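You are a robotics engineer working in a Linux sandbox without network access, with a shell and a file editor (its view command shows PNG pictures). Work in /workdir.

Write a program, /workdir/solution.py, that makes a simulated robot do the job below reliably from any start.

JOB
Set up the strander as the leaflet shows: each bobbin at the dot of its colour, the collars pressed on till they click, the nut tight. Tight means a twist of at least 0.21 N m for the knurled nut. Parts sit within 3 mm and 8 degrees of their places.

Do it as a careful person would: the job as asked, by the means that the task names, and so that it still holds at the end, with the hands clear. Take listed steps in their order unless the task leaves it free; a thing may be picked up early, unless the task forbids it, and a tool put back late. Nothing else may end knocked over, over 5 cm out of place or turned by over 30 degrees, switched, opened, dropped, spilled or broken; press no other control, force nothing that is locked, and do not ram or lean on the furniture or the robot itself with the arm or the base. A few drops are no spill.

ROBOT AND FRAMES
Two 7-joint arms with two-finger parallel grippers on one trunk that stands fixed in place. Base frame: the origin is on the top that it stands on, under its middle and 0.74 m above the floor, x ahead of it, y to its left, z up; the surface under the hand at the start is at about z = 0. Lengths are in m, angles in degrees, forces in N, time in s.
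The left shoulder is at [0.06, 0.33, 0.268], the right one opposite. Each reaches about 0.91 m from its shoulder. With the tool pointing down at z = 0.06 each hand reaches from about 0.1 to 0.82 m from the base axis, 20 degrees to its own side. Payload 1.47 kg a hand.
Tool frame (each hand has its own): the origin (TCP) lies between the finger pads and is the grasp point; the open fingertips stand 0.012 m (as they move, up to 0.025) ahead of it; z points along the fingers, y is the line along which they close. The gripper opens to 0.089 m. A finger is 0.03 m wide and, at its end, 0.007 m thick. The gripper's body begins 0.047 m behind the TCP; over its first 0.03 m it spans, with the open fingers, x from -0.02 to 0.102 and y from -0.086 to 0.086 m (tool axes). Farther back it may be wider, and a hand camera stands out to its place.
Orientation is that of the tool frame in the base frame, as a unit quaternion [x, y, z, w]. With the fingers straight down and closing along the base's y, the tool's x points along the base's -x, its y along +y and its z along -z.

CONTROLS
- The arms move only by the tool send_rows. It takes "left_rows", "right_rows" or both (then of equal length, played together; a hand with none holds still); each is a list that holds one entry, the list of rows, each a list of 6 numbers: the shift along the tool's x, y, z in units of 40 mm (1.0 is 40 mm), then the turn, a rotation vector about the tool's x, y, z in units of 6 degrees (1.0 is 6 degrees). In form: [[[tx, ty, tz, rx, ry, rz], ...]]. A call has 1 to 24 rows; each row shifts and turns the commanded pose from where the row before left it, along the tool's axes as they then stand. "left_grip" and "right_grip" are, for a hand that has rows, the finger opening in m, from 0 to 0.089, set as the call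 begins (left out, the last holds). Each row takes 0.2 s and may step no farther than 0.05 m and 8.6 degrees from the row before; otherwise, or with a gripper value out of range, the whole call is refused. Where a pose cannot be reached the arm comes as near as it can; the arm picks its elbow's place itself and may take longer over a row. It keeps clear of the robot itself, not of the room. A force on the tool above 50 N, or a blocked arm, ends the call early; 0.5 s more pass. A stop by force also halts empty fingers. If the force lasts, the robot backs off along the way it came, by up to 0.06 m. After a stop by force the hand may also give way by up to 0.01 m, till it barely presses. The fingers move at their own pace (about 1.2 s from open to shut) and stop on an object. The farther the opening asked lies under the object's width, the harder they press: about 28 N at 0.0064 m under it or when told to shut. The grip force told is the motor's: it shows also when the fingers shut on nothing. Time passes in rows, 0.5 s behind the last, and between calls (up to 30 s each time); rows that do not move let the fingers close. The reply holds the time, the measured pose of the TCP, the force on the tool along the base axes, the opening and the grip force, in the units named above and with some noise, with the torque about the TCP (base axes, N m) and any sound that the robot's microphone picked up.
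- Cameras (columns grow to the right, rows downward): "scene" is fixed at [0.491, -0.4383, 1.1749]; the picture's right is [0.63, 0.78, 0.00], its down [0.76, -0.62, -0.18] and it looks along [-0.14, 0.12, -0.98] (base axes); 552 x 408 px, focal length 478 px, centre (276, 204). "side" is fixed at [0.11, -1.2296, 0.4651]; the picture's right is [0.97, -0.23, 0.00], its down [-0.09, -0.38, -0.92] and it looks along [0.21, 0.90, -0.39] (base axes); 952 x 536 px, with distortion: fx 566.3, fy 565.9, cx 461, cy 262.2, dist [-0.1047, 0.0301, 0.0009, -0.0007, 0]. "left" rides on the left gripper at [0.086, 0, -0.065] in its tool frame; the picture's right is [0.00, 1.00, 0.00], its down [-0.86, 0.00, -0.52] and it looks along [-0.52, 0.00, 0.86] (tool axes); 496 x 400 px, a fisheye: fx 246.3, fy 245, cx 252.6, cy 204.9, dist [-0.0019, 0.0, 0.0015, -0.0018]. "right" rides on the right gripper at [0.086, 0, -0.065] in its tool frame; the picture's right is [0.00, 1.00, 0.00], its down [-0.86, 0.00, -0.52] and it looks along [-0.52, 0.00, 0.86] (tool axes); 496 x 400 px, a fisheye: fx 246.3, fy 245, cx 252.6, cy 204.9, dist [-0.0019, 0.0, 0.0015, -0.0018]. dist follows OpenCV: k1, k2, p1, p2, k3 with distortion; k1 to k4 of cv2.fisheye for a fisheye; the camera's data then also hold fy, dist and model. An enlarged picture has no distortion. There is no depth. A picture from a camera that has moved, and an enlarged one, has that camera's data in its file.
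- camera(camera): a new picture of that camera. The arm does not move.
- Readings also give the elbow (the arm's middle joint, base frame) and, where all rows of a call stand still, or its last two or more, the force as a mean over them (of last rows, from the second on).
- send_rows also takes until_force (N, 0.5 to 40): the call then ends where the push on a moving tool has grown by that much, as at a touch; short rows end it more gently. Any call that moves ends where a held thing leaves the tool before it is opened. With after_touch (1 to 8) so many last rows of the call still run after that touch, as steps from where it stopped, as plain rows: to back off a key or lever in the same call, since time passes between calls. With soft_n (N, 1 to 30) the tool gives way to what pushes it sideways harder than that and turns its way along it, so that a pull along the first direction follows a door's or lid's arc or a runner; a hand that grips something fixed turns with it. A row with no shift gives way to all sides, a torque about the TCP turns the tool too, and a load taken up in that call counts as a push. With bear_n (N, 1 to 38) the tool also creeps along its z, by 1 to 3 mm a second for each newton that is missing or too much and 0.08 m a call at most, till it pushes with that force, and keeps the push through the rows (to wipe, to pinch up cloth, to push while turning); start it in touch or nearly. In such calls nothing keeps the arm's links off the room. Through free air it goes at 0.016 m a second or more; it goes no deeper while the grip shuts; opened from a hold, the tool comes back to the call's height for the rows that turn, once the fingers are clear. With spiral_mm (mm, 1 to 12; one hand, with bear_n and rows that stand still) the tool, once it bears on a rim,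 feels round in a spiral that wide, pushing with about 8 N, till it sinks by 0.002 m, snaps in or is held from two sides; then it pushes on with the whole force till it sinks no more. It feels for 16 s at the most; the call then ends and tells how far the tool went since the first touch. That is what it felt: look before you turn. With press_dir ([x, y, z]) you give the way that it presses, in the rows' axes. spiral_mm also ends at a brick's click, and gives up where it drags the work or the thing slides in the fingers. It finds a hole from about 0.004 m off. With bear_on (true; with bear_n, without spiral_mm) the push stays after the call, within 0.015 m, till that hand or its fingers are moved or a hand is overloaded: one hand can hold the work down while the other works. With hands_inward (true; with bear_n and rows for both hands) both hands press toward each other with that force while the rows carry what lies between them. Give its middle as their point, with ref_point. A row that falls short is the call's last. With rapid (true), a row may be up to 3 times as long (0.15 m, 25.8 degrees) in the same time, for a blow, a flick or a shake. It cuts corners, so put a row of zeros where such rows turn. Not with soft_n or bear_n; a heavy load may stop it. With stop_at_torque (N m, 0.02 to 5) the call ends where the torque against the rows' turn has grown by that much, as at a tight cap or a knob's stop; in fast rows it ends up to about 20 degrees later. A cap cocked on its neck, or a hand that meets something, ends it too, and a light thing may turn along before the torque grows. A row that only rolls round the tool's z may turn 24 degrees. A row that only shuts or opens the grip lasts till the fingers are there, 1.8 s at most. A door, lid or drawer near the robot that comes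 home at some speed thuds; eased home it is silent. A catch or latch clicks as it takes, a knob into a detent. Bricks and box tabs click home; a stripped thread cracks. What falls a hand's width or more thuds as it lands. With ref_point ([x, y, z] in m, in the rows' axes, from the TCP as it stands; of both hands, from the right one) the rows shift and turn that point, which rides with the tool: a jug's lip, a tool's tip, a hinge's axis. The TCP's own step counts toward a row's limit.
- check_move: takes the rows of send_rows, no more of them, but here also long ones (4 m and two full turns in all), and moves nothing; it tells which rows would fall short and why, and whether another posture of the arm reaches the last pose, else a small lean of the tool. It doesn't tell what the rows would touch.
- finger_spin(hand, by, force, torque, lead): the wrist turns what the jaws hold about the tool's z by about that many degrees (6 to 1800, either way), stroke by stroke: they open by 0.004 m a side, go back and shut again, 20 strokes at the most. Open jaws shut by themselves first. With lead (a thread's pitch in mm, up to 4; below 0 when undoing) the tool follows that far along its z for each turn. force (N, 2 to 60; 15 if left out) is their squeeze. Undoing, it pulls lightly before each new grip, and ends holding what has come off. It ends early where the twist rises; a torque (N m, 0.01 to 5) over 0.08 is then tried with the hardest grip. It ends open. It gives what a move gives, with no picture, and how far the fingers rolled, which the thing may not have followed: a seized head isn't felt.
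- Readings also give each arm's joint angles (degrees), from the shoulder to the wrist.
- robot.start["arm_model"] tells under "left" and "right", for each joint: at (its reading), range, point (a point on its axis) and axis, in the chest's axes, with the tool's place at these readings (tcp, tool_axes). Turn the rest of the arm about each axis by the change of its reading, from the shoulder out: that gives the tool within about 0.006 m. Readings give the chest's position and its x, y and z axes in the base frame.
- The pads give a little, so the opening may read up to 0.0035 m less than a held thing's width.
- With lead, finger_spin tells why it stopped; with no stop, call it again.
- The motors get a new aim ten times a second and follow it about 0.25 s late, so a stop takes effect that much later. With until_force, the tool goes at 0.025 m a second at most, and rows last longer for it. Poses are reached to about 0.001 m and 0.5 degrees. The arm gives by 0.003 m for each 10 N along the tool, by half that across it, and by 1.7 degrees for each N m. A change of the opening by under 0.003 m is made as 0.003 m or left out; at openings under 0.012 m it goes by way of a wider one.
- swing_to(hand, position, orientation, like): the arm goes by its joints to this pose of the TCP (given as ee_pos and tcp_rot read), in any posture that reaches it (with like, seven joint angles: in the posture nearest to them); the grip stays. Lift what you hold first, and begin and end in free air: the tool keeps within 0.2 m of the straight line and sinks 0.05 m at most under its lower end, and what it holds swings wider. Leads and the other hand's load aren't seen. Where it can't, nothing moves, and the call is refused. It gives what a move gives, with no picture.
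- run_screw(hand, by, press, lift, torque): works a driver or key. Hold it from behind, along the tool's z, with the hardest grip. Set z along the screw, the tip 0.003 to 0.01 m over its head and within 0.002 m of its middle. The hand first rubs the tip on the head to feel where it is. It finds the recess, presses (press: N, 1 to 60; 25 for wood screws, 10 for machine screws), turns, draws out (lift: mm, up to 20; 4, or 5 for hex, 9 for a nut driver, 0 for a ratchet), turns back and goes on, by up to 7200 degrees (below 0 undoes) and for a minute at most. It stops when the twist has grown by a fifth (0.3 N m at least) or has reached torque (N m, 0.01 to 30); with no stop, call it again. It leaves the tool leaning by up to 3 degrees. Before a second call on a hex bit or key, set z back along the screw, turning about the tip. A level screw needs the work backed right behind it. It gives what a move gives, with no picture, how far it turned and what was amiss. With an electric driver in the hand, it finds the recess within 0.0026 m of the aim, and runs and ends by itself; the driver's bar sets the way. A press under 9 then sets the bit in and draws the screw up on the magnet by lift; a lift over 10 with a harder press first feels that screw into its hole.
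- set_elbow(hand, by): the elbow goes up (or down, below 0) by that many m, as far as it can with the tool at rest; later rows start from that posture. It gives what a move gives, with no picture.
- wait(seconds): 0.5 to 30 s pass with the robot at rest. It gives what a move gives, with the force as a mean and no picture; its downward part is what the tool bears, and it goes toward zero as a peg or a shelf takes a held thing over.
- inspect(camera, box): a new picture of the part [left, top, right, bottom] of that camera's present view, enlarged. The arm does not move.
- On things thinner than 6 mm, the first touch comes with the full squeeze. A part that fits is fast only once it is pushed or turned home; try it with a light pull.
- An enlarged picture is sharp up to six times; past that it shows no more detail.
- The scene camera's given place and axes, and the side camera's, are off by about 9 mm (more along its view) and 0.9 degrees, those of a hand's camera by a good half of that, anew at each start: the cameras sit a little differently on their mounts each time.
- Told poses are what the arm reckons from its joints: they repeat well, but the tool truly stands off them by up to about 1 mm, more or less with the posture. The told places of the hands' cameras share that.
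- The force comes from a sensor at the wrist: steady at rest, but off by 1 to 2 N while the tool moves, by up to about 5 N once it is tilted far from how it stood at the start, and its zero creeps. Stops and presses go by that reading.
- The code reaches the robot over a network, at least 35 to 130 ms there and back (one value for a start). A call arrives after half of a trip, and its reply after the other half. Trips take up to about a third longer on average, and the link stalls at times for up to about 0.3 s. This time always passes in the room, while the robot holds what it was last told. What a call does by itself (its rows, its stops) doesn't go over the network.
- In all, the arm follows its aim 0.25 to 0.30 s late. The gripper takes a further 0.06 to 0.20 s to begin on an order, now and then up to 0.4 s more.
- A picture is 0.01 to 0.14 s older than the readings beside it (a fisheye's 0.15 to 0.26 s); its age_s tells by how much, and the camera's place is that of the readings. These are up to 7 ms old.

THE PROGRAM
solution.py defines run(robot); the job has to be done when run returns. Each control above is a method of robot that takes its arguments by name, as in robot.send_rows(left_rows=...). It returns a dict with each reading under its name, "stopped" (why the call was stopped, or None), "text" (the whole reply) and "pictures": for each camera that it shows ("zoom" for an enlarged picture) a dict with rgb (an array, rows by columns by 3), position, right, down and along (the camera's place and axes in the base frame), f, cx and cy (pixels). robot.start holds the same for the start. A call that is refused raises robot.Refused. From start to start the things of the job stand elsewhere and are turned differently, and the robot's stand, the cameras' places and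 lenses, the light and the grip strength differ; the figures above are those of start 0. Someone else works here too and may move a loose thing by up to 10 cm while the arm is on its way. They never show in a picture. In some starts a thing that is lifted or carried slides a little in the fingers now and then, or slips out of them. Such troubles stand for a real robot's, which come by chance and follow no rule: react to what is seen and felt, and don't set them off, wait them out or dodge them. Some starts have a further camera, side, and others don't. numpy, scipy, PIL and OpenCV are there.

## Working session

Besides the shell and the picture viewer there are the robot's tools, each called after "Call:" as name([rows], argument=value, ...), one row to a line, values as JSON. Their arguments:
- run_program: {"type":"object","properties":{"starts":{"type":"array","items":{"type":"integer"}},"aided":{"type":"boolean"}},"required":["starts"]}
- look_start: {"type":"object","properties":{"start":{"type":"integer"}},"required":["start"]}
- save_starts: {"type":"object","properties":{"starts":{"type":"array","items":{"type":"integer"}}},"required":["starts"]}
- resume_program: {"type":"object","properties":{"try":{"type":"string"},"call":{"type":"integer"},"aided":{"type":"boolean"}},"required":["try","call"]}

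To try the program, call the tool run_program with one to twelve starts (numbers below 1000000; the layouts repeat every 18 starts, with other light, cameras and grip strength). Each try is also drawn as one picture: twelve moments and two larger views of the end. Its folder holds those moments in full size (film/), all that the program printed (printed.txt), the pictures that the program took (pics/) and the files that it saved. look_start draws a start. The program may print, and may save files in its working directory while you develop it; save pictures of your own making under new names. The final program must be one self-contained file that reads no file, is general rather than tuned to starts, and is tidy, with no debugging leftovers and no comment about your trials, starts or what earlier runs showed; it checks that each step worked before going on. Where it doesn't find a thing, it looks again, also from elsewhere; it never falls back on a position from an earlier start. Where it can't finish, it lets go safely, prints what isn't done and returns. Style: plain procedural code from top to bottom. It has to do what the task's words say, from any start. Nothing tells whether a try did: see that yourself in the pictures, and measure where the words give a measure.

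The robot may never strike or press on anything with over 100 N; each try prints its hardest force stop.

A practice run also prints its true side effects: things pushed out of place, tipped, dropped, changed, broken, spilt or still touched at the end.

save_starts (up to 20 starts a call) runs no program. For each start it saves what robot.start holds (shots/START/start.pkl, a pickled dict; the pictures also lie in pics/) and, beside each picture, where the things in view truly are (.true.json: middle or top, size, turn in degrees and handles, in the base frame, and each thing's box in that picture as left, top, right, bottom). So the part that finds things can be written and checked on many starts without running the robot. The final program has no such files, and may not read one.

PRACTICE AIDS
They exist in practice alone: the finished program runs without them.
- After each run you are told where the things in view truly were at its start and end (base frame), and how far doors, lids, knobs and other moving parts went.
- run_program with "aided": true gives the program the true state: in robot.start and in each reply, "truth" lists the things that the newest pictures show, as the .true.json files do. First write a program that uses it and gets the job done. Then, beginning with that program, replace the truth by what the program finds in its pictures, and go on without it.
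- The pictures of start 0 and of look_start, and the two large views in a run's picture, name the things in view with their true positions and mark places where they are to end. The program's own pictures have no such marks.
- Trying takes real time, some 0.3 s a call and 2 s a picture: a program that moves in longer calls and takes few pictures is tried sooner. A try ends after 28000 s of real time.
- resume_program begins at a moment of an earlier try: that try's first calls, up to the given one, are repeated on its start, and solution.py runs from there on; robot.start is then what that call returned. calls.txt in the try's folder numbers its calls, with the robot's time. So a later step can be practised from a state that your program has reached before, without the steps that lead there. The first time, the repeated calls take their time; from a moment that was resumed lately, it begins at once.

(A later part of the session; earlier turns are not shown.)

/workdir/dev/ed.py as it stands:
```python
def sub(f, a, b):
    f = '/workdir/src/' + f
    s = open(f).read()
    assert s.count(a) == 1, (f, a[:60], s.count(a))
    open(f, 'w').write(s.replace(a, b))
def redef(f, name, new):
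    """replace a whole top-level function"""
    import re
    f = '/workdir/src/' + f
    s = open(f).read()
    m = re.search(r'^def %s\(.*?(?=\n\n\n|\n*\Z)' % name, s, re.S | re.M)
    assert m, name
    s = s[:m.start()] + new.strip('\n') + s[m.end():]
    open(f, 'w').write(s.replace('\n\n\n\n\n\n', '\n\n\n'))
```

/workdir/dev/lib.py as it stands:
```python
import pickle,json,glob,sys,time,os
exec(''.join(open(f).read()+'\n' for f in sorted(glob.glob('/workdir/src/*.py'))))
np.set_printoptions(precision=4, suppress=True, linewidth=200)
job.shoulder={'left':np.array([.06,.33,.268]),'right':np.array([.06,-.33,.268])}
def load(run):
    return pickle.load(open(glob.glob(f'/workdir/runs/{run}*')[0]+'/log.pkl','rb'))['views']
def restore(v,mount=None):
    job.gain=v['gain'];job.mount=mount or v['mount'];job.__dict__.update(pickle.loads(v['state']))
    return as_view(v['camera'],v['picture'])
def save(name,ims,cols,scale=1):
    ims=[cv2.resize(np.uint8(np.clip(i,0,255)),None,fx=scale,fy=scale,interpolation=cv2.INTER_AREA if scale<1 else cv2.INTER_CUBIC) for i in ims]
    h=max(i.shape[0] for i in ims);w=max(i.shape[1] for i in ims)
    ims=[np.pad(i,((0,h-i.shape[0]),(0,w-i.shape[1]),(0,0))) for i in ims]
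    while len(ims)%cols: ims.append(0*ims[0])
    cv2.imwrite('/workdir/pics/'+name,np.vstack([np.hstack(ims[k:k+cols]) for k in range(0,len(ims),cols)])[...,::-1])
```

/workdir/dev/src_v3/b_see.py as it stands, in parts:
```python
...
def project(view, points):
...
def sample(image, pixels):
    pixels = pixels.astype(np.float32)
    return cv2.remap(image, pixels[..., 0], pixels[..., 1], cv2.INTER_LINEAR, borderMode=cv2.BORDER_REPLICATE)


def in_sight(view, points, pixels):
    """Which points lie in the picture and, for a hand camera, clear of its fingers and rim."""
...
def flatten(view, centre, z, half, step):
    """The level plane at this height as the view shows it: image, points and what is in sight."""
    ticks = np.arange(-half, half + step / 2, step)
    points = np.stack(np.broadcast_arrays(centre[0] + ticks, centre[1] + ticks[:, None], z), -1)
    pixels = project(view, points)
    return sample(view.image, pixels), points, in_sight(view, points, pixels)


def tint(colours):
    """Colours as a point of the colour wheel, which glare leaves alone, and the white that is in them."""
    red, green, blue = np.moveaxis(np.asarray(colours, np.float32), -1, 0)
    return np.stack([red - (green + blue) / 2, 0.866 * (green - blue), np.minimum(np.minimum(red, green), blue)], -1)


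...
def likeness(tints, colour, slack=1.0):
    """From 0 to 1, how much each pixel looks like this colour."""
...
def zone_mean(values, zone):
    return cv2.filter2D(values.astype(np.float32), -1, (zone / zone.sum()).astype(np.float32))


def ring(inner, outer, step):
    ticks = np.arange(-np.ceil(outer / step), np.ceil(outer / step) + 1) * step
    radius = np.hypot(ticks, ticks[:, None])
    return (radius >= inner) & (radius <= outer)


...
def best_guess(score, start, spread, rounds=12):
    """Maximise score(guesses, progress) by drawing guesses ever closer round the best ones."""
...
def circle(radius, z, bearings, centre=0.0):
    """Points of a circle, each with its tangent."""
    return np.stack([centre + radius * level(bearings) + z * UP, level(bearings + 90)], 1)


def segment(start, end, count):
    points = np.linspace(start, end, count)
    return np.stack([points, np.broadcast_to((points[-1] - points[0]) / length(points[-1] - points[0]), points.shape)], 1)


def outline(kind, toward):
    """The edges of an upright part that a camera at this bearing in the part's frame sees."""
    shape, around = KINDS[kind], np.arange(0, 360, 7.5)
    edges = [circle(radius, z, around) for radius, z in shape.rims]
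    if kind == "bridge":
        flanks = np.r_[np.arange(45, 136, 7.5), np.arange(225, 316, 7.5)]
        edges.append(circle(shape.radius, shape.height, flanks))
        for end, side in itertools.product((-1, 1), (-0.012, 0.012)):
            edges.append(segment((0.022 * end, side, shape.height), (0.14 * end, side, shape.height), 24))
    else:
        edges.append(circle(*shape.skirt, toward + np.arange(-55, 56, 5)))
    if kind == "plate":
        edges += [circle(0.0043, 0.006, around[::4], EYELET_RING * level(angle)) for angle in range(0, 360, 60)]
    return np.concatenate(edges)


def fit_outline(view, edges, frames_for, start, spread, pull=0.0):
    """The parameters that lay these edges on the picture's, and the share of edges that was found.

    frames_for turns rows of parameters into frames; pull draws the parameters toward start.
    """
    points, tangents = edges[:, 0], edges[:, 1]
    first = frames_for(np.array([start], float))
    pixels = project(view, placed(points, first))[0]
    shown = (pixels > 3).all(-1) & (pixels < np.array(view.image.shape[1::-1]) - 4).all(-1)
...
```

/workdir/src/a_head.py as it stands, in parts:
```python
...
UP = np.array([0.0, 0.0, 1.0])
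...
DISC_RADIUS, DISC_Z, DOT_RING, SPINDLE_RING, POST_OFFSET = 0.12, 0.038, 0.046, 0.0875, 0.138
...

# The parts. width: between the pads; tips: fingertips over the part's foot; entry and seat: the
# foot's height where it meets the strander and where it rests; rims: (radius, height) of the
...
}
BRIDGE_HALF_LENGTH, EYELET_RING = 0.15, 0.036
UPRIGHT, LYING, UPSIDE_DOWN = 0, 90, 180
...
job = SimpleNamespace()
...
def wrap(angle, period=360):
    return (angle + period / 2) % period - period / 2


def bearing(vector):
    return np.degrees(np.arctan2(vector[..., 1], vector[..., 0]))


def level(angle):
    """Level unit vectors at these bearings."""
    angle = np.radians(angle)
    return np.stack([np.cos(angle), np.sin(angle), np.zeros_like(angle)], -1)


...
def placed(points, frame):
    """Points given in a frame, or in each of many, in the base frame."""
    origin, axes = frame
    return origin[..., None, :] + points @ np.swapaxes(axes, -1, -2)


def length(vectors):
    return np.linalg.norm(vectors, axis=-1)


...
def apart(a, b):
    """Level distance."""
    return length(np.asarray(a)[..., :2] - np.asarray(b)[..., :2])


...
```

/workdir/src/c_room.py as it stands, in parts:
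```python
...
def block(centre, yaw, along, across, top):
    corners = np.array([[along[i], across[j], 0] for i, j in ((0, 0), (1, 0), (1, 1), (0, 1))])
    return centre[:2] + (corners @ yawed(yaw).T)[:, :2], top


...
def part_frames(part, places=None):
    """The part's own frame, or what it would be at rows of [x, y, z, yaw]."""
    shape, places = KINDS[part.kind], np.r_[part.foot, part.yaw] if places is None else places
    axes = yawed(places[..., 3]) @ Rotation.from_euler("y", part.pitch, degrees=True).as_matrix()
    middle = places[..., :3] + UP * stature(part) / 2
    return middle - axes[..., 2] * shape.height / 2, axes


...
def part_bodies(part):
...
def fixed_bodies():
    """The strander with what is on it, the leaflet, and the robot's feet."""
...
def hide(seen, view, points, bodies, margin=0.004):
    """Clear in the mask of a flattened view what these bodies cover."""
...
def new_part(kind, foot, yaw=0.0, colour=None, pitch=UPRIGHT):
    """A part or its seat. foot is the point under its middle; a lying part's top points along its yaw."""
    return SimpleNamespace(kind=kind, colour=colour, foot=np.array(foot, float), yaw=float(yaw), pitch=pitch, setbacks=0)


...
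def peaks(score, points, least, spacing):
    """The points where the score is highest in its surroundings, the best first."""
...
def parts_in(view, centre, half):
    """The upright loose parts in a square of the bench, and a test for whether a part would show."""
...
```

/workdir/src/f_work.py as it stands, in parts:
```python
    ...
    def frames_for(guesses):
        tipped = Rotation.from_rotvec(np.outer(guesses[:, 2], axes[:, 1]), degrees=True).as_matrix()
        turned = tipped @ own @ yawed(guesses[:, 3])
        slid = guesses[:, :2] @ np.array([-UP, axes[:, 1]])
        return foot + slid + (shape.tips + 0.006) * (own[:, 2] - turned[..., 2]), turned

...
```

```bash
cd /workdir && python3 - <<'EOF'
exec(open('/workdir/dev/ed.py').read())
s=open('/workdir/src/a_head.py').read()
a=s.index('# The parts. width'); b=s.index('BRIDGE_HALF_LENGTH, EYELET')
s=s[:a]+'''# The parts. width: between the pads; tips: fingertips over the part's foot; entry and seat: the foot's height where it
# meets the strander and where it rests; rims: (radius, height) of the circles seen from above; barrels: (radius, from
# height, to height) of what is seen from the side, from the foot up.
KINDS = {
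    "bobbin": SimpleNamespace(
        radius=0.026, height=0.050, width=0.052, tips=0.018, entry=0.105, seat=0.040, symmetry=24,
        rims=[(0.0133, 0.05), (0.0233, 0.05)],
        barrels=[(0.026, 0.0, 0.003), (0.0247, 0.003, 0.047), (0.026, 0.047, 0.05)]),
    "collar": SimpleNamespace(
        radius=0.012, height=0.016, width=0.024, tips=0.004, entry=0.105, seat=0.091, symmetry=24,
        rims=[(0.0047, 0.016), (0.011, 0.016), (0.012, 0.015)], barrels=[(0.012, 0.0, 0.016)]),
    "plate": SimpleNamespace(
        radius=0.046, height=0.018, width=0.029, tips=0.008, entry=0.163, seat=0.125, symmetry=6,
        rims=[(0.015, 0.018), (0.046, 0.005)], barrels=[(0.046, 0.0, 0.005)]),
    "nut": SimpleNamespace(
        radius=0.014, height=0.021, width=0.028, tips=0.007, entry=0.163, seat=0.1505, symmetry=24,
        rims=[(0.0046, 0.021), (0.0131, 0.021), (0.014, 0.02)], barrels=[(0.012, 0.0, 0.008), (0.014, 0.008, 0.021)]),
    "bridge": SimpleNamespace(
        radius=0.021, height=0.015, width=0.042, tips=0.003, entry=0.207, seat=0.185, symmetry=2,
        rims=[(0.01235, 0.015)], barrels=[]),
    "die": SimpleNamespace(
        radius=0.012, height=0.021, width=0.024, tips=0.011, entry=0.200, seat=0.192, symmetry=24,
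        rims=[(0.0059, 0.0205), (0.0107, 0.021), (0.012, 0.0195)], barrels=[(0.012, 0.0, 0.021)]),
}
'''+s[b:]
open('/workdir/src/a_head.py','w').write(s)
sub('b_see.py','edges.append(circle(*shape.skirt, toward + np.arange(-55, 56, 5)))','edges.append(circle(shape.barrels[0][0], 0.0, toward + np.arange(-55, 56, 5)))')
sub('b_see.py','''def fit_outline(''','''def whole_outline(kind, eye):
    """The edges of a round part, whichever way up it is, as seen from this point of its own frame."""
    shape, toward, around = KINDS[kind], bearing(eye), np.arange(0, 360, 10)
    edges = [circle(radius, z, around) for radius, z in shape.rims if eye[2] > shape.height]
    edges += [circle(min(radius, shape.barrels[0][0]), shape.height - z, around) for radius, z in shape.rims if eye[2] < 0]
    for radius, low, high in shape.barrels:
        half = np.degrees(np.arccos(min(radius / length(eye[:2]), 0.9)))
        edges += [circle(radius, z, toward + np.linspace(-half, half, 18)) for z in (low, high)]
        for flank in radius * level(toward + np.array([-half, half])):
            edges.append(segment(flank + low * UP, flank + high * UP, int(24 * (high - low) / shape.height) + 2))
    return np.concatenate(edges)


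def fit_outline(''')
EOF
cat > dev/t12.py <<'EOF'
exec(open('/workdir/dev/lib.py').read())
NAME={'die':'closing die','nut':'nut','collar':'collar','bobbin':'green'}
def fit_any(view, part, spread):
    origin, axes = part_frames(part)
    edges = whole_outline(part.kind, (view.position - origin) @ axes)
    ff=lambda places: part_frames(part, places)
    fit,share=fit_outline(view, edges, ff, np.r_[part.foot, part.yaw], spread)
    fr=ff(fit[None]); p=project(view,placed(edges[:,0],fr)); al=project(view,placed(edges[:,0]+1e-4*edges[:,1],fr))-p
    ac=al[...,::-1]*(1,-1)/length(al)[...,None]; im=cv2.GaussianBlur(view.image,(0,0),1)
    c=length(sample(im,p+ac)-sample(im,p-ac))
    return fit,share,np.log1p(c/8).mean(),p[0]
rng=np.random.default_rng(1); ims=[]
for run in sys.argv[1:]:
    for i,v in enumerate(load(run)):
        if 'views_of' in v['by'] and 'close_up' in v['by']:
            view=restore(v)
            best=None
            for t in v['truth']:
                d=length(project(view,np.array(t['centre']))-np.array(view.image.shape[1::-1])/2)
                if d<40: best=t
            if best is None: continue
            kind=[k for k in KINDS if k in best['name']][0]
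            foot=np.array(best['centre'])*(1,1,0)+rng.normal(0,0.002,3)*(1,1,0)
            t0=time.time();R=[]
            for pitch,yaw in [(0,0),(180,0)]+[(90,y) for y in range(0,360 if kind=='nut' else 180,30)]:
                p=new_part(kind,foot,yaw+rng.uniform(-1,1)*0+7,None,pitch)
                fit,share,sc,px=fit_any(view,p,(0.003,0.003,0,10*(pitch==90)))
                if pitch==90:
                    p=new_part(kind,fit[:3],fit[3],None,pitch); fit,share,sc,px=fit_any(view,p,(0.0007,0.0007,0,3))
                R.append((sc,share,pitch,fit,px))
            R.sort(key=lambda r:-r[0]); b=R[0]
            o=[r for r in R if r[2]!=b[2] and not (kind!='nut' and r[2]+b[2]==180) or b[2]==90 and abs(wrap(r[3][3]-b[3][3],360 if kind=='nut' else 180))>20][0]
            print(run[4:],i,kind,best['tilt'],'->',b[2],'%.0f'%b[3][3],((b[3][:2]-best['centre'][:2])*1000).round(1),'sc %.2f sh %.2f'%b[:2],'| next',o[2],'%.0f sc %.2f sh %.2f'%(o[3][3],*o[:2]),'%.1fs'%(time.time()-t0),flush=True)
            im=np.uint8(np.clip(view.image,0,255)).copy()
            for q in b[4]: cv2.circle(im,(int(q[0]),int(q[1])),2,(0,255,255),-1)
            ims.append(cv2.resize(im,(200,200),interpolation=cv2.INTER_AREA))
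save('m.png',ims,7)
EOF
python3 dev/t12.py 020_start5 020_start12
```

```text
start5 20 die 90 -> 90 46 [1.1 1. ] sc 1.25 sh 0.70 | next 90 -50 sc 0.95 sh 0.52 2.8s
start5 21 die 90 -> 90 -45 [ 0.3 -0.1] sc 1.13 sh 0.71 | next 90 44 sc 0.83 sh 0.48 2.7s
start5 22 die 90 -> 90 -40 [2.6 2.7] sc 0.90 sh 0.46 | next 0 7 sc 0.67 sh 0.39 2.5s
start5 23 die 90 -> 90 46 [2.4 3.9] sc 0.89 sh 0.55 | next 90 136 sc 0.71 sh 0.44 2.3s
start5 29 nut 90 -> 90 0 [0.6 0. ] sc 1.09 sh 0.82 | next 180 7 sc 0.85 sh 0.52 4.9s
start5 30 nut 90 -> 90 0 [0.6 0.4] sc 1.29 sh 0.85 | next 180 7 sc 0.89 sh 0.53 5.7s
start5 31 nut 90 -> 90 360 [0.  0.9] sc 1.11 sh 0.74 | next 90 180 sc 0.78 sh 0.45 5.6s
start5 44 collar 90 -> 90 45 [-0.6  0. ] sc 1.17 sh 0.85 | next 180 7 sc 0.79 sh 0.46 2.4s
start5 45 collar 90 -> 90 45 [-0.   0.2] sc 1.14 sh 0.81 | next 0 7 sc 0.76 sh 0.48 2.4s
start5 46 collar 90 -> 90 45 [-1.1 -0.1] sc 1.23 sh 0.82 | next 0 7 sc 0.72 sh 0.48 2.6s
start5 47 collar 90 -> 90 45 [-0.1 -0.3] sc 1.28 sh 0.84 | next 90 135 sc 0.78 sh 0.49 2.4s
start12 20 die 90 -> 90 49 [1.1 2.6] sc 1.24 sh 0.70 | next 90 130 sc 0.91 sh 0.50 2.4s
start12 21 die 90 -> 90 135 [0.6 0.4] sc 1.07 sh 0.65 | next 90 53 sc 0.81 sh 0.49 2.5s
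start12 22 die 90 -> 90 135 [0.2 0.8] sc 1.21 sh 0.69 | next 0 7 sc 0.56 sh 0.28 2.7s
start12 23 die 90 -> 90 45 [4.1 2.6] sc 1.11 sh 0.61 | next 180 7 sc 0.99 sh 0.65 2.3s
start12 27 die 180 -> 180 7 [-0.2  0.7] sc 1.63 sh 0.95 | next 90 99 sc 0.71 sh 0.38 2.7s
start12 28 die 180 -> 0 7 [-0.2  0.8] sc 1.52 sh 0.83 | next 90 36 sc 0.89 sh 0.50 2.5s
start12 29 die 180 -> 0 7 [-0.1  0.9] sc 1.49 sh 0.84 | next 90 -0 sc 0.76 sh 0.50 2.8s
start12 30 die 180 -> 180 7 [-0.3  0.6] sc 1.63 sh 0.99 | next 90 70 sc 0.59 sh 0.29 1.9s
start12 35 nut 90 -> 90 315 [-0.3 -0.3] sc 1.17 sh 0.80 | next 90 221 sc 1.10 sh 0.57 5.2s
start12 36 nut 90 -> 90 315 [0.1 0.1] sc 1.20 sh 0.82 | next 90 227 sc 0.87 sh 0.44 6.0s
start12 37 nut 90 -> 90 48 [-1.1 -0.4] sc 0.94 sh 0.58 | next 90 315 sc 0.91 sh 0.64 5.6s
start12 38 nut 90 -> 90 315 [-0.2 -0.1] sc 1.10 sh 0.79 | next 0 7 sc 0.95 sh 0.56 4.6s
start12 45 bobbin 90 -> 90 90 [-0.7 -0.2] sc 1.51 sh 0.92 | next 90 -3 sc 0.87 sh 0.54 2.6s
start12 46 bobbin 90 -> 90 -90 [-0.4 -0.4] sc 1.55 sh 0.92 | next 90 176 sc 0.67 sh 0.34 2.7s
start12 47 bobbin 90 -> 90 90 [-0.8  0.6] sc 1.53 sh 0.91 | next 90 185 sc 0.70 sh 0.47 3.2s
start12 48 bobbin 90 -> 90 90 [-0.8  0.2] sc 1.35 sh 0.95 | next 90 0 sc 0.74 sh 0.50 2.5s
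```

View /workdir/pics/m.png

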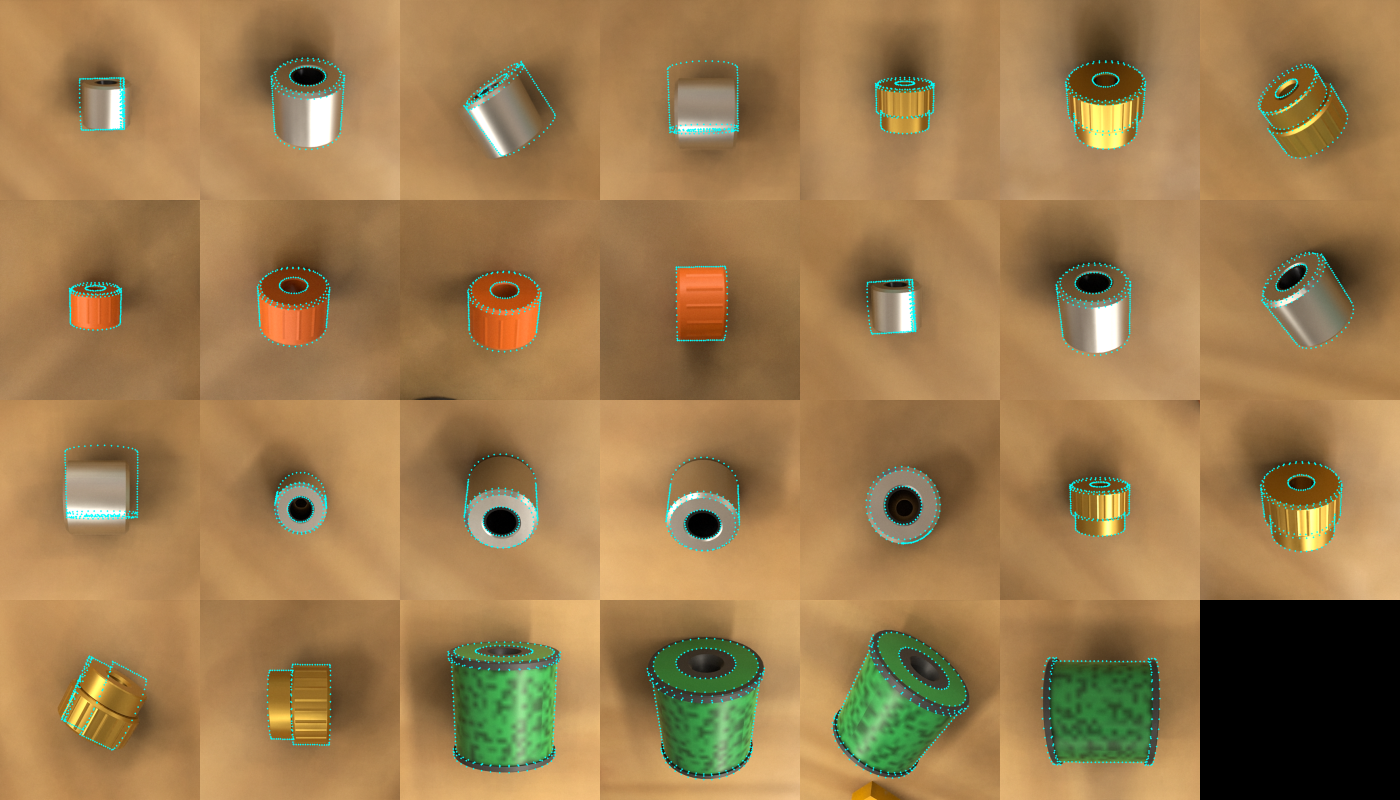

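```bash
cd /workdir && grep -n "def fit_outline" -A32 src/b_see.py | head -5; python3 -c "
exec(open('/workdir/dev/lib.py').read())
V=load('020_start12'); print(V[20]['picture']['rgb'].shape, V[20]['picture']['f'])"
```

```text
149:def fit_outline(view, edges, frames_for, start, spread, pull=0.0):
150-    """The parameters that lay these edges on the picture's, and the share of edges that was found.
151-
152-    frames_for turns rows of parameters into frames; pull draws the parameters toward start.
153-    """
(496, 496, 3) 1336.8
```

```bash
cd /workdir && python3 - <<'EOF'
exec(open('/workdir/dev/ed.py').read())
redef('b_see.py','whole_outline','''
def whole_outline(kind, eye):
    """The edges of a round part, whichever way up it is, as seen from this point of its own frame."""
    shape, toward, around = KINDS[kind], bearing(eye), np.arange(0, 360, 15)
    edges, slant = [], (eye[2] - shape.height / 2) / length(eye)
    for radius, z in shape.rims[:2] if abs(slant) > 0.25 else []:
        underside = (min(radius, shape.barrels[0][0]), shape.height - z)
        edges.append(circle(*((radius, z) if slant > 0 else underside), around))
    for radius, low, high in shape.barrels:
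        half = np.degrees(np.arccos(min(radius / length(eye[:2]), 0.9)))
        edges += [circle(radius, z, toward + np.linspace(-half, half, 18)) for z in (low, high)]
        for flank in radius * level(toward + np.array([-half, half])):
            edges.append(segment(flank + low * UP, flank + high * UP, int(24 * (high - low) / shape.height) + 2))
    return np.concatenate(edges)
''')
EOF
sed -i "s/    return fit,share,np.log1p(c\/8).mean(),p\[0\]/    wide=length(sample(im,p+4*ac)-sample(im,p-4*ac)); M=os.environ.get('M','0')\n    sc={'0':np.log1p(c\/8),'1':np.tanh(c\/10),'2':np.tanh(np.maximum(c-0.25*wide,0)\/5)}[M].mean()\n    return fit,share,sc,p[0]/" dev/t12.py
for m in 0 1 2; do (M=$m python3 dev/t12.py 020_start5 020_start12 | grep -E "die|nut" | cut -c1-100 > /tmp/o$m.txt) & done; wait; for m in 0 1 2; do echo M$m; cat /tmp/o$m.txt; done
```

```text
M0
start5 20 die 90 -> 90 48 [1.7 1.8] sc 1.03 sh 0.49 | next 90 130 sc 0.99 sh 0.50 2.0s
start5 21 die 90 -> 90 135 [ 0.2 -0. ] sc 1.12 sh 0.74 | next 90 29 sc 0.70 sh 0.35 2.4s
start5 22 die 90 -> 90 -41 [2.9 2.7] sc 0.92 sh 0.45 | next 90 42 sc 0.87 sh 0.45 1.9s
start5 23 die 90 -> 0 7 [1.2 2.3] sc 0.76 sh 0.52 | next 90 136 sc 0.71 sh 0.44 2.0s
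start5 29 nut 90 -> 90 360 [ 0.8 -0. ] sc 1.22 sh 0.88 | next 0 7 sc 0.95 sh 0.57 5.9s
start5 30 nut 90 -> 90 360 [0.8 0.3] sc 1.26 sh 0.76 | next 90 185 sc 0.82 sh 0.43 6.1s
start5 31 nut 90 -> 90 360 [1.1 0.9] sc 1.13 sh 0.74 | next 90 174 sc 0.65 sh 0.33 5.5s
start12 20 die 90 -> 90 48 [1.3 2.8] sc 1.04 sh 0.55 | next 90 130 sc 0.90 sh 0.46 2.1s
start12 21 die 90 -> 90 135 [0.5 0.5] sc 1.05 sh 0.63 | next 90 34 sc 0.69 sh 0.35 2.5s
start12 22 die 90 -> 90 135 [0.2 0.8] sc 1.18 sh 0.68 | next 0 7 sc 0.58 sh 0.30 2.4s
start12 23 die 90 -> 0 7 [2.5 3.3] sc 1.15 sh 0.76 | next 90 -43 sc 0.93 sh 0.45 2.6s
start12 27 die 180 -> 0 7 [-0.2  0.7] sc 1.59 sh 0.97 | next 90 107 sc 0.77 sh 0.41 2.5s
start12 28 die 180 -> 180 7 [-0.1  0.7] sc 1.30 sh 0.76 | next 90 36 sc 0.89 sh 0.50 2.8s
start12 29 die 180 -> 180 7 [-0.1  1.1] sc 1.33 sh 0.79 | next 90 168 sc 0.78 sh 0.48 2.5s
start12 30 die 180 -> 0 7 [-0.2  0.8] sc 1.23 sh 0.89 | next 90 71 sc 0.59 sh 0.28 1.9s
start12 35 nut 90 -> 90 315 [-0.2 -0.3] sc 1.23 sh 0.83 | next 180 7 sc 0.98 sh 0.57 5.1s
start12 36 nut 90 -> 90 315 [0.1 0.1] sc 1.16 sh 0.78 | next 180 7 sc 0.81 sh 0.48 4.6s
start12 37 nut 90 -> 90 326 [3.5 5.1] sc 0.85 sh 0.46 | next 90 50 sc 0.84 sh 0.52 2.9s
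start12 38 nut 90 -> 0 7 [7.2 3. ] sc 1.14 sh 0.69 | next 90 315 sc 1.10 sh 0.79 4.1s
M1
start5 20 die 90 -> 0 7 [1.8 2.2] sc 0.63 sh 0.51 | next 90 48 sc 0.62 sh 0.49 2.0s
start5 21 die 90 -> 90 135 [ 0.2 -0. ] sc 0.74 sh 0.74 | next 90 29 sc 0.47 sh 0.36 2.5s
start5 22 die 90 -> 0 7 [ 1.2 -1.5] sc 0.56 sh 0.44 | next 90 -41 sc 0.55 sh 0.45 1.9s
start5 23 die 90 -> 0 7 [1.2 2.3] sc 0.61 sh 0.52 | next 90 136 sc 0.55 sh 0.44 1.8s
start5 29 nut 90 -> 90 360 [ 0.8 -0. ] sc 0.86 sh 0.88 | next 0 7 sc 0.66 sh 0.57 5.6s
start5 30 nut 90 -> 90 360 [0.7 0.4] sc 0.81 sh 0.78 | next 180 7 sc 0.53 sh 0.44 5.2s
start5 31 nut 90 -> 90 360 [1.1 0.9] sc 0.76 sh 0.73 | next 90 179 sc 0.47 sh 0.39 4.6s
start12 20 die 90 -> 0 7 [1.7 3.7] sc 0.64 sh 0.52 | next 90 48 sc 0.63 sh 0.55 2.2s
start12 21 die 90 -> 90 135 [0.5 0.5] sc 0.68 sh 0.63 | next 0 7 sc 0.46 sh 0.35 2.4s
start12 22 die 90 -> 90 135 [0.2 0.8] sc 0.73 sh 0.68 | next 90 62 sc 0.45 sh 0.32 2.4s
start12 23 die 90 -> 0 7 [2.5 3.3] sc 0.76 sh 0.76 | next 90 -43 sc 0.55 sh 0.45 1.8s
start12 27 die 180 -> 180 7 [-0.2  0.7] sc 0.93 sh 0.97 | next 90 37 sc 0.52 sh 0.39 2.0s
start12 28 die 180 -> 0 7 [-0.1  0.7] sc 0.80 sh 0.76 | next 90 36 sc 0.59 sh 0.50 1.3s
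start12 29 die 180 -> 180 7 [-0.1  1.1] sc 0.79 sh 0.79 | next 90 168 sc 0.56 sh 0.48 1.7s
start12 30 die 180 -> 180 7 [-0.2  0.8] sc 0.85 sh 0.89 | next 90 -30 sc 0.44 sh 0.30 2.4s
start12 35 nut 90 -> 90 315 [-0.2 -0.3] sc 0.83 sh 0.83 | next 180 7 sc 0.65 sh 0.57 5.6s
start12 36 nut 90 -> 90 315 [0.1 0.1] sc 0.79 sh 0.78 | next 180 7 sc 0.54 sh 0.48 5.2s
start12 37 nut 90 -> 90 50 [-0.8 -0.1] sc 0.60 sh 0.52 | next 0 7 sc 0.59 sh 0.44 3.0s
start12 38 nut 90 -> 90 315 [-0.2 -0.1] sc 0.79 sh 0.79 | next 0 7 sc 0.73 sh 0.69 3.3s
M2
start5 20 die 90 -> 90 48 [1.7 1.8] sc 0.45 sh 0.49 | next 90 130 sc 0.39 sh 0.50 1.6s
start5 21 die 90 -> 90 135 [ 0.2 -0. ] sc 0.69 sh 0.71 | next 90 29 sc 0.30 sh 0.35 1.9s
start5 22 die 90 -> 90 42 [4.2 2.3] sc 0.36 sh 0.45 | next 90 139 sc 0.31 sh 0.45 1.6s
start5 23 die 90 -> 90 45 [-3.   0.1] sc 0.37 sh 0.38 | next 90 136 sc 0.31 sh 0.44 1.8s
start5 29 nut 90 -> 90 360 [ 0.8 -0. ] sc 0.74 sh 0.88 | next 0 7 sc 0.51 sh 0.57 3.6s
start5 30 nut 90 -> 90 -0 [0.7 0.4] sc 0.65 sh 0.82 | next 90 90 sc 0.38 sh 0.42 3.2s
start5 31 nut 90 -> 90 360 [1.1 0.9] sc 0.62 sh 0.74 | next 90 179 sc 0.31 sh 0.39 3.1s
start12 20 die 90 -> 90 48 [1.3 2.8] sc 0.49 sh 0.55 | next 90 130 sc 0.34 sh 0.46 2.4s
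start12 21 die 90 -> 90 135 [0.5 0.5] sc 0.65 sh 0.65 | next 90 34 sc 0.28 sh 0.35 2.2s
start12 22 die 90 -> 90 135 [0.2 0.8] sc 0.67 sh 0.68 | next 90 62 sc 0.26 sh 0.32 2.1s
start12 23 die 90 -> 90 -43 [4.4 5.2] sc 0.44 sh 0.45 | next 90 45 sc 0.37 sh 0.38 1.7s
start12 27 die 180 -> 0 7 [-0.2  0.7] sc 0.80 sh 0.97 | next 90 107 sc 0.38 sh 0.41 1.9s
start12 28 die 180 -> 180 7 [-0.1  0.7] sc 0.63 sh 0.76 | next 90 36 sc 0.42 sh 0.50 2.0s
start12 29 die 180 -> 0 7 [-0.1  1.1] sc 0.69 sh 0.79 | next 90 168 sc 0.39 sh 0.48 2.0s
start12 30 die 180 -> 0 7 [-0.2  0.8] sc 0.58 sh 0.89 | next 90 150 sc 0.30 sh 0.30 1.8s
start12 35 nut 90 -> 90 315 [-0.2 -0.3] sc 0.75 sh 0.83 | next 180 7 sc 0.44 sh 0.57 4.6s
start12 36 nut 90 -> 90 315 [0.1 0.1] sc 0.63 sh 0.78 | next 180 7 sc 0.43 sh 0.48 3.2s
start12 37 nut 90 -> 90 50 [-0.8 -0.1] sc 0.40 sh 0.52 | next 90 326 sc 0.34 sh 0.46 4.4s
start12 38 nut 90 -> 90 315 [-0.2 -0.1] sc 0.62 sh 0.79 | next 0 7 sc 0.51 sh 0.69 4.9s
```

```bash
cd /workdir && cat > dev/t13.py <<'EOF'
exec(open('/workdir/dev/lib.py').read())
ims=[]
for run,idx in (('020_start5',[20,22,23,29,31]),('020_start12',[20,23,37,38,28])):
    V=load(run)
    for i in idx:
        view=restore(V[i]); im=cv2.GaussianBlur(view.image,(0,0),1.2)
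        L=np.log(im+8); ch=L-L.mean(2,keepdims=True)
        bg=np.median(ch.reshape(-1,3),0); d=length(ch-bg)
        ims+=[view.image[100:400,100:400],np.dstack([np.clip(d/0.3,0,1)*255]*3)[100:400,100:400]]
save('m.png',ims,8,0.6)
EOF
python3 dev/t13.py
```

```text
(no output)
```

View /workdir/pics/m.png

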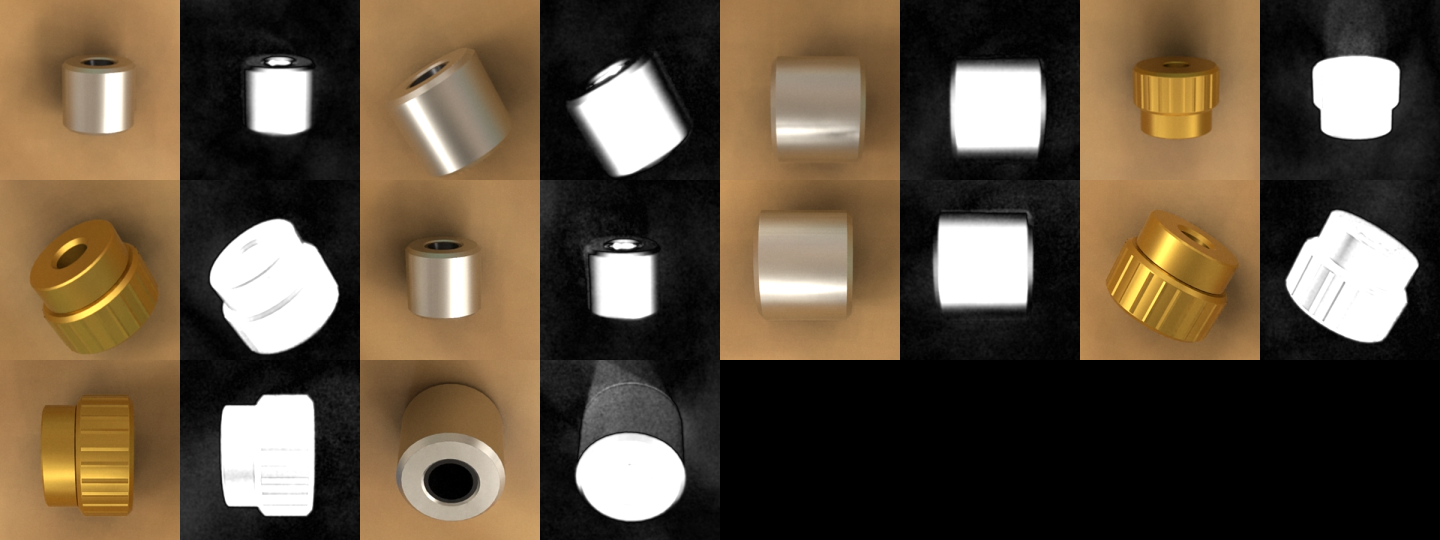

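```bash
cd /workdir && python3 - <<'EOF'
exec(open('/workdir/dev/ed.py').read())
redef('b_see.py','fit_outline','''
def steps_across(view, edges, frames, blur, reach):
    """How much the picture changes across each point of these edges, for each frame."""
    on_edge = project(view, placed(edges[:, 0], frames))
    along = project(view, placed(edges[:, 0] + 1e-4 * edges[:, 1], frames)) - on_edge
    across = along[..., ::-1] * (1, -1) * (reach / length(along))[..., None]
    image = cv2.GaussianBlur(view.image, (0, 0), blur)
    return length(sample(image, on_edge + across) - sample(image, on_edge - across))


def fit_outline(view, edges, frames_for, start, spread, pull=0.0):
    """The parameters that lay these edges on the picture's, and the share of edges that was found.

    frames_for turns rows of parameters into frames; pull draws the parameters toward start.
    """
    points = placed(edges[:, 0], frames_for(np.array([start], float)))[0]
    pixels = project(view, points)
    edges = edges[(pixels > 3).all(-1) & (pixels < np.array(view.image.shape[1::-1]) - 4).all(-1)]
    if len(edges) < 12:
        return np.array(start, float), 0.0
    coarsest = max(1.0, 0.3 * spread[0] * view.focal[0] / length(points.mean(0) - view.position))

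    def score(guesses, progress):
        blur = coarsest ** max(0.0, 1 - 1.4 * progress)
        drift = (((guesses - start) / np.maximum(spread, 1e-6)) ** 2).sum(1)
        return np.log1p(steps_across(view, edges, frames_for(guesses), blur, blur) / 8).mean(1) - pull * drift

    best = best_guess(score, start, spread)
    return best, float((steps_across(view, edges, frames_for(best[None]), 1, 1) > 7).mean())
''')
s=open('/workdir/src/c_room.py').read().rstrip('\n')
s+='''


def fit_pose(view, part, spread):
    """A round part moved to fit the picture, in its own pose, and how sharply its edges show there."""
    origin, axes = part_frames(part)
    edges = whole_outline(part.kind, (view.position - origin) @ axes)
    spread = (spread, spread, 0, 5000 * spread * (part.pitch == LYING))
    fit, _ = fit_outline(view, edges, lambda places: part_frames(part, places), np.r_[part.foot, part.yaw], spread, 0.02)
    narrow, wide = (steps_across(view, edges, part_frames(part, fit[None]), 1, reach) for reach in (1, 4))
    return np.tanh(np.maximum(narrow - wide / 4, 0) / 5).mean(), new_part(part.kind, fit[:3], fit[3], part.colour, part.pitch)


def pose_in(view, part):
    """How a round part stands or lies near where it is thought to be, and how sure that is."""
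    shape = KINDS[part.kind]
    image, points, _ = flatten(view, part.foot, part.foot[2] + shape.radius, shape.radius + 0.018, 0.0005)
    hues = np.log(image + 8) - np.log(image + 8).mean(-1, keepdims=True)
    ground = np.median(hues[apart(points, part.foot) > shape.radius + 0.012], 0)
    odd = zone_mean(np.clip(length(hues - ground) / 0.15 - 0.5, 0, 1), ring(0, 1.2 * shape.radius, 0.0005))
    odd[apart(points, part.foot) > 0.008] = 0
    foot = np.r_[points[odd >= 0.98 * odd.max()].mean(0)[:2], part.foot[2]]
    poses = [(0, UPRIGHT)] + [(yaw, LYING) for yaw in range(0, 180, 30)]
    if part.kind == "nut":
        poses += [(yaw + 180, pitch or UPSIDE_DOWN) for yaw, pitch in poses]
    fits = [fit_pose(view, new_part(part.kind, foot, yaw, part.colour, pitch), 0.002) for yaw, pitch in poses]
    return [fit_pose(view, rough, 0.0006) for _, rough in fits]
'''
open('/workdir/src/c_room.py','w').write(s)
EOF
cat > dev/t12.py <<'EOF'
exec(open('/workdir/dev/lib.py').read())
rng=np.random.default_rng(1); ims=[]
for run in sys.argv[1:]:
    for i,v in enumerate(load(run)):
        if 'views_of' in v['by'] and 'close_up' in v['by']:
            view=restore(v)
            best=None
            for t in v['truth']:
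                d=length(project(view,np.array(t['centre']))-np.array(view.image.shape[1::-1])/2)
                if d<40: best=t
            if best is None: continue
            kind=[k for k in KINDS if k in best['name']][0]
            foot=np.array(best['centre'])*(1,1,0)+rng.normal(0,0.002,3)*(1,1,0)
            t0=time.time();R=pose_in(view,new_part(kind,foot))
            R.sort(key=lambda r:-r[0]); sc,b=R[0]
            o=[r for r in R if r[1].pitch!=b.pitch or b.pitch==90 and abs(wrap(r[1].yaw-b.yaw,360 if kind=='nut' else 180))>20][0]
            print(run[4:],i,kind,best['tilt'],'->',b.pitch,'%.0f'%b.yaw,((b.foot[:2]-best['centre'][:2])*1000).round(1),'sc %.2f'%sc,'| next',o[1].pitch,'%.0f sc %.2f'%(o[1].yaw,o[0]),'%.1fs'%(time.time()-t0),flush=True)
EOF
python3 dev/t12.py 020_start5 020_start12
```

```text
start5 20 die 90 -> 90 44 [0.6 0.3] sc 0.45 | next 90 130 sc 0.38 1.6s
start5 21 die 90 -> 90 135 [ 0.2 -0. ] sc 0.69 | next 90 34 sc 0.28 1.7s
start5 22 die 90 -> 90 44 [3.5 2.3] sc 0.31 | next 90 139 sc 0.31 1.3s
start5 23 die 90 -> 90 45 [-0.1  3. ] sc 0.34 | next 90 136 sc 0.31 1.2s
start5 29 nut 90 -> 90 0 [0.8 0. ] sc 0.74 | next 180 180 sc 0.47 3.0s
start5 30 nut 90 -> 90 0 [0.7 0.3] sc 0.65 | next 180 180 sc 0.39 3.5s
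start5 31 nut 90 -> 90 -0 [1.1 0.9] sc 0.62 | next 90 185 sc 0.31 3.2s
start5 44 collar 90 -> 90 45 [-0.6  0. ] sc 0.75 | next 0 0 sc 0.41 1.2s
start5 45 collar 90 -> 90 46 [0.  0.2] sc 0.63 | next 90 145 sc 0.34 1.3s
start5 46 collar 90 -> 90 45 [-1.1 -0.2] sc 0.71 | next 0 0 sc 0.39 1.2s
start5 47 collar 90 -> 90 45 [-0.1 -0.3] sc 0.76 | next 0 0 sc 0.59 1.3s
start12 20 die 90 -> 90 45 [0.4 1.6] sc 0.46 | next 90 138 sc 0.34 1.1s
start12 21 die 90 -> 90 135 [0.5 0.5] sc 0.64 | next 90 34 sc 0.28 1.3s
start12 22 die 90 -> 90 135 [0.2 0.8] sc 0.68 | next 90 36 sc 0.29 1.4s
start12 23 die 90 -> 90 137 [4.4 5.2] sc 0.44 | next 90 45 sc 0.36 1.2s
start12 27 die 180 -> 0 0 [-0.1  0.6] sc 0.82 | next 90 101 sc 0.40 1.3s
start12 28 die 180 -> 0 0 [-0.3  0.8] sc 0.72 | next 90 136 sc 0.31 1.5s
start12 29 die 180 -> 0 0 [-0.1  1. ] sc 0.73 | next 90 13 sc 0.28 1.3s
start12 30 die 180 -> 0 0 [-0.2  0.6] sc 0.98 | next 90 150 sc 0.30 1.1s
start12 35 nut 90 -> 90 315 [-0.2 -0.3] sc 0.75 | next 180 180 sc 0.47 2.7s
start12 36 nut 90 -> 90 315 [0.1 0.1] sc 0.63 | next 180 180 sc 0.39 3.4s
start12 37 nut 90 -> 90 315 [-0.3  0.2] sc 0.58 | next 90 136 sc 0.45 3.0s
start12 38 nut 90 -> 90 315 [-0.2 -0.1] sc 0.62 | next 180 180 sc 0.59 3.0s
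start12 45 bobbin 90 -> 90 90 [-0.7 -0.2] sc 0.80 | next 90 177 sc 0.43 2.0s
start12 46 bobbin 90 -> 90 90 [-0.4 -0.4] sc 0.77 | next 90 1 sc 0.30 2.0s
start12 47 bobbin 90 -> 90 90 [-0.8  0.7] sc 0.78 | next 90 14 sc 0.32 1.9s
start12 48 bobbin 90 -> 90 90 [-0.8  0.2] sc 0.73 | next 90 0 sc 0.37 1.7s
```

```bash
cd /workdir && python3 - <<'EOF'
exec(open('/workdir/dev/ed.py').read())
redef('c_room.py','pose_in','''
def pose_in(view, part):
    """How sure it is, and how a round part stands or lies near where it is thought to be."""
    shape = KINDS[part.kind]
    image, points, _ = flatten(view, part.foot, part.foot[2] + shape.radius, shape.radius + 0.018, 0.0005)
    hues = np.log(image + 8) - np.log(image + 8).mean(-1, keepdims=True)
    ground = np.median(hues[apart(points, part.foot) > shape.radius + 0.012], 0)
    odd = zone_mean(np.clip(length(hues - ground) / 0.15 - 0.5, 0, 1), ring(0, 1.2 * shape.radius, 0.0005))
    odd[apart(points, part.foot) > 0.008] = 0
    poses = [(0, UPRIGHT)] + [(yaw, LYING) for yaw in range(0, 180, 30)]
    if part.kind == "nut":
        poses += [(yaw + 180, pitch or UPSIDE_DOWN) for yaw, pitch in poses]
    fits = []
    for foot in (part.foot, np.r_[points[odd >= 0.98 * odd.max()].mean(0)[:2], part.foot[2]]):
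        for yaw, pitch in poses:
            _, rough = fit_pose(view, new_part(part.kind, foot, yaw, part.colour, pitch), 0.002)
            fits.append(fit_pose(view, rough, 0.0006))
    return max(fits, key=lambda fit: fit[0])


def strays_in(view, centre, wanted):
    """Patches of a part's colour that nothing known explains, on the bench or on the strander's disc."""
    shape, step, strays = KINDS[wanted.kind], 0.002, []
    colour = wanted.colour or {"die": "grey"}.get(wanted.kind, wanted.kind)
    bodies = fixed_bodies() + [job.wall] + [body for part in job.loose for body in part_bodies(part)]
    for floor, room in ((0.0, np.inf), (DISC_Z, DISC_RADIUS)):
        image, points, seen = flatten(view, centre, floor + shape.radius, 0.22, step)
        hide(seen, view, points, [body for body in bodies if floor < body[1] < 1])
        seen &= apart(points, job.strander.centre) < room
        score = zone_mean(likeness(tint(image), colour, 1.6) * seen, ring(0, 0.8 * shape.radius, step))
        strays += [new_part(wanted.kind, np.r_[point[:2], floor], 0, wanted.colour, LYING)
                   for point in peaks(score, points, 0.35, 2.5 * shape.radius)]
    return strays
''')
EOF
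cat > dev/t14.py <<'EOF'
exec(open('/workdir/dev/lib.py').read())
# colour-blob scores for each kind in overview pictures
ims=[]
for run in sys.argv[1:]:
    for i,v in enumerate(load(run)):
        if 'take_picture' in v['by'] and v['truth'] and any(t.get('tilt',0)>45 for t in v['truth']):
            view=restore(v); job.wall=block(np.array([5.,5,0]),0,(0,1),(0,1),2)
            for t in v['truth']:
                if 45<t.get('tilt',0)<135:
                    kind=[k for k in KINDS if k in t['name']][0]; col=t['name'].split()[0] if kind=='bobbin' else None
                    c=np.array(t['centre'])
                    if not in_sight(view,c,project(view,c)): continue
                    job.loose=[p for p in job.loose if p.pitch==0 and apart(p.foot,c)>0.02] if job.loose and hasattr(job.loose[0],'pitch') else []
                    up,_=parts_in(view,c,0.33); job.loose+=up
                    S=strays_in(view,c,new_part(kind,c,0,col))
                    print(run[4:],i,kind,'dist %.2f'%apart(c,view.position),'upright there:',[p.kind for p in up if apart(p.foot,c)<0.02],[(((s.foot-c)[:2]*1000).round().tolist(),s.foot[2]) for s in S][:5],len(S))
EOF
python3 dev/t14.py 020_start5 020_start12 019_start0 2>&1 | cut -c1-200 | head -60
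```

```text
start5 19 die dist 0.06 upright there: [] [([2.0, 4.0], np.float64(0.0)), ([-56.0, 140.0], np.float64(0.0))] 2
start5 28 nut dist 0.07 upright there: [] [([-2.0, 2.0], np.float64(0.0)), ([150.0, -160.0], np.float64(0.0)), ([122.0, -220.0], np.float64(0.0)), ([152.0, 126.0], np.float64(0.0)), ([142.0, -80.0], n
start5 35 nut dist 0.09 upright there: [] [([148.0, 18.0], np.float64(0.0)), ([156.0, -210.0], np.float64(0.0)), ([144.0, -22.0], np.float64(0.0)), ([128.0, 126.0], np.float64(0.0)), ([150.0, -126.0],
start5 43 collar dist 0.07 upright there: [] [([-4.0, 0.0], np.float64(0.0))] 1
start12 19 die dist 0.07 upright there: [] [([2.0, 6.0], np.float64(0.0)), ([206.0, 164.0], np.float64(0.0)), ([136.0, 162.0], np.float64(0.0)), ([166.0, 162.0], np.float64(0.0))] 4
start12 34 nut dist 0.07 upright there: [] [([6.0, 8.0], np.float64(0.0)), ([24.0, -192.0], np.float64(0.0)), ([58.0, -144.0], np.float64(0.0)), ([-68.0, -184.0], np.float64(0.0)), ([-8.0, 90.0], np.f
start12 44 bobbin dist 0.07 upright there: [] [([-2.0, 4.0], np.float64(0.0))] 1
start12 44 nut dist 0.23 upright there: [] [([-10.0, -16.0], np.float64(0.0)), ([-86.0, -180.0], np.float64(0.0)), ([220.0, -192.0], np.float64(0.0)), ([-54.0, -164.0], np.float64(0.0)), ([-56.0, -126
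Traceback (most recent call last):
  File "/workdir/dev/t14.py", line 14, in <module>
    up,_=parts_in(view,c,0.33); job.loose+=up
         ~~~~~~~~^^^^^^^^^^^^^
  File "<string>", line 526, in parts_in
  File "<string>", line 389, in fixed_bodies
  File "<string>", line 369, in part_bodies
AttributeError: 'types.SimpleNamespace' object has no attribute 'pitch'
```

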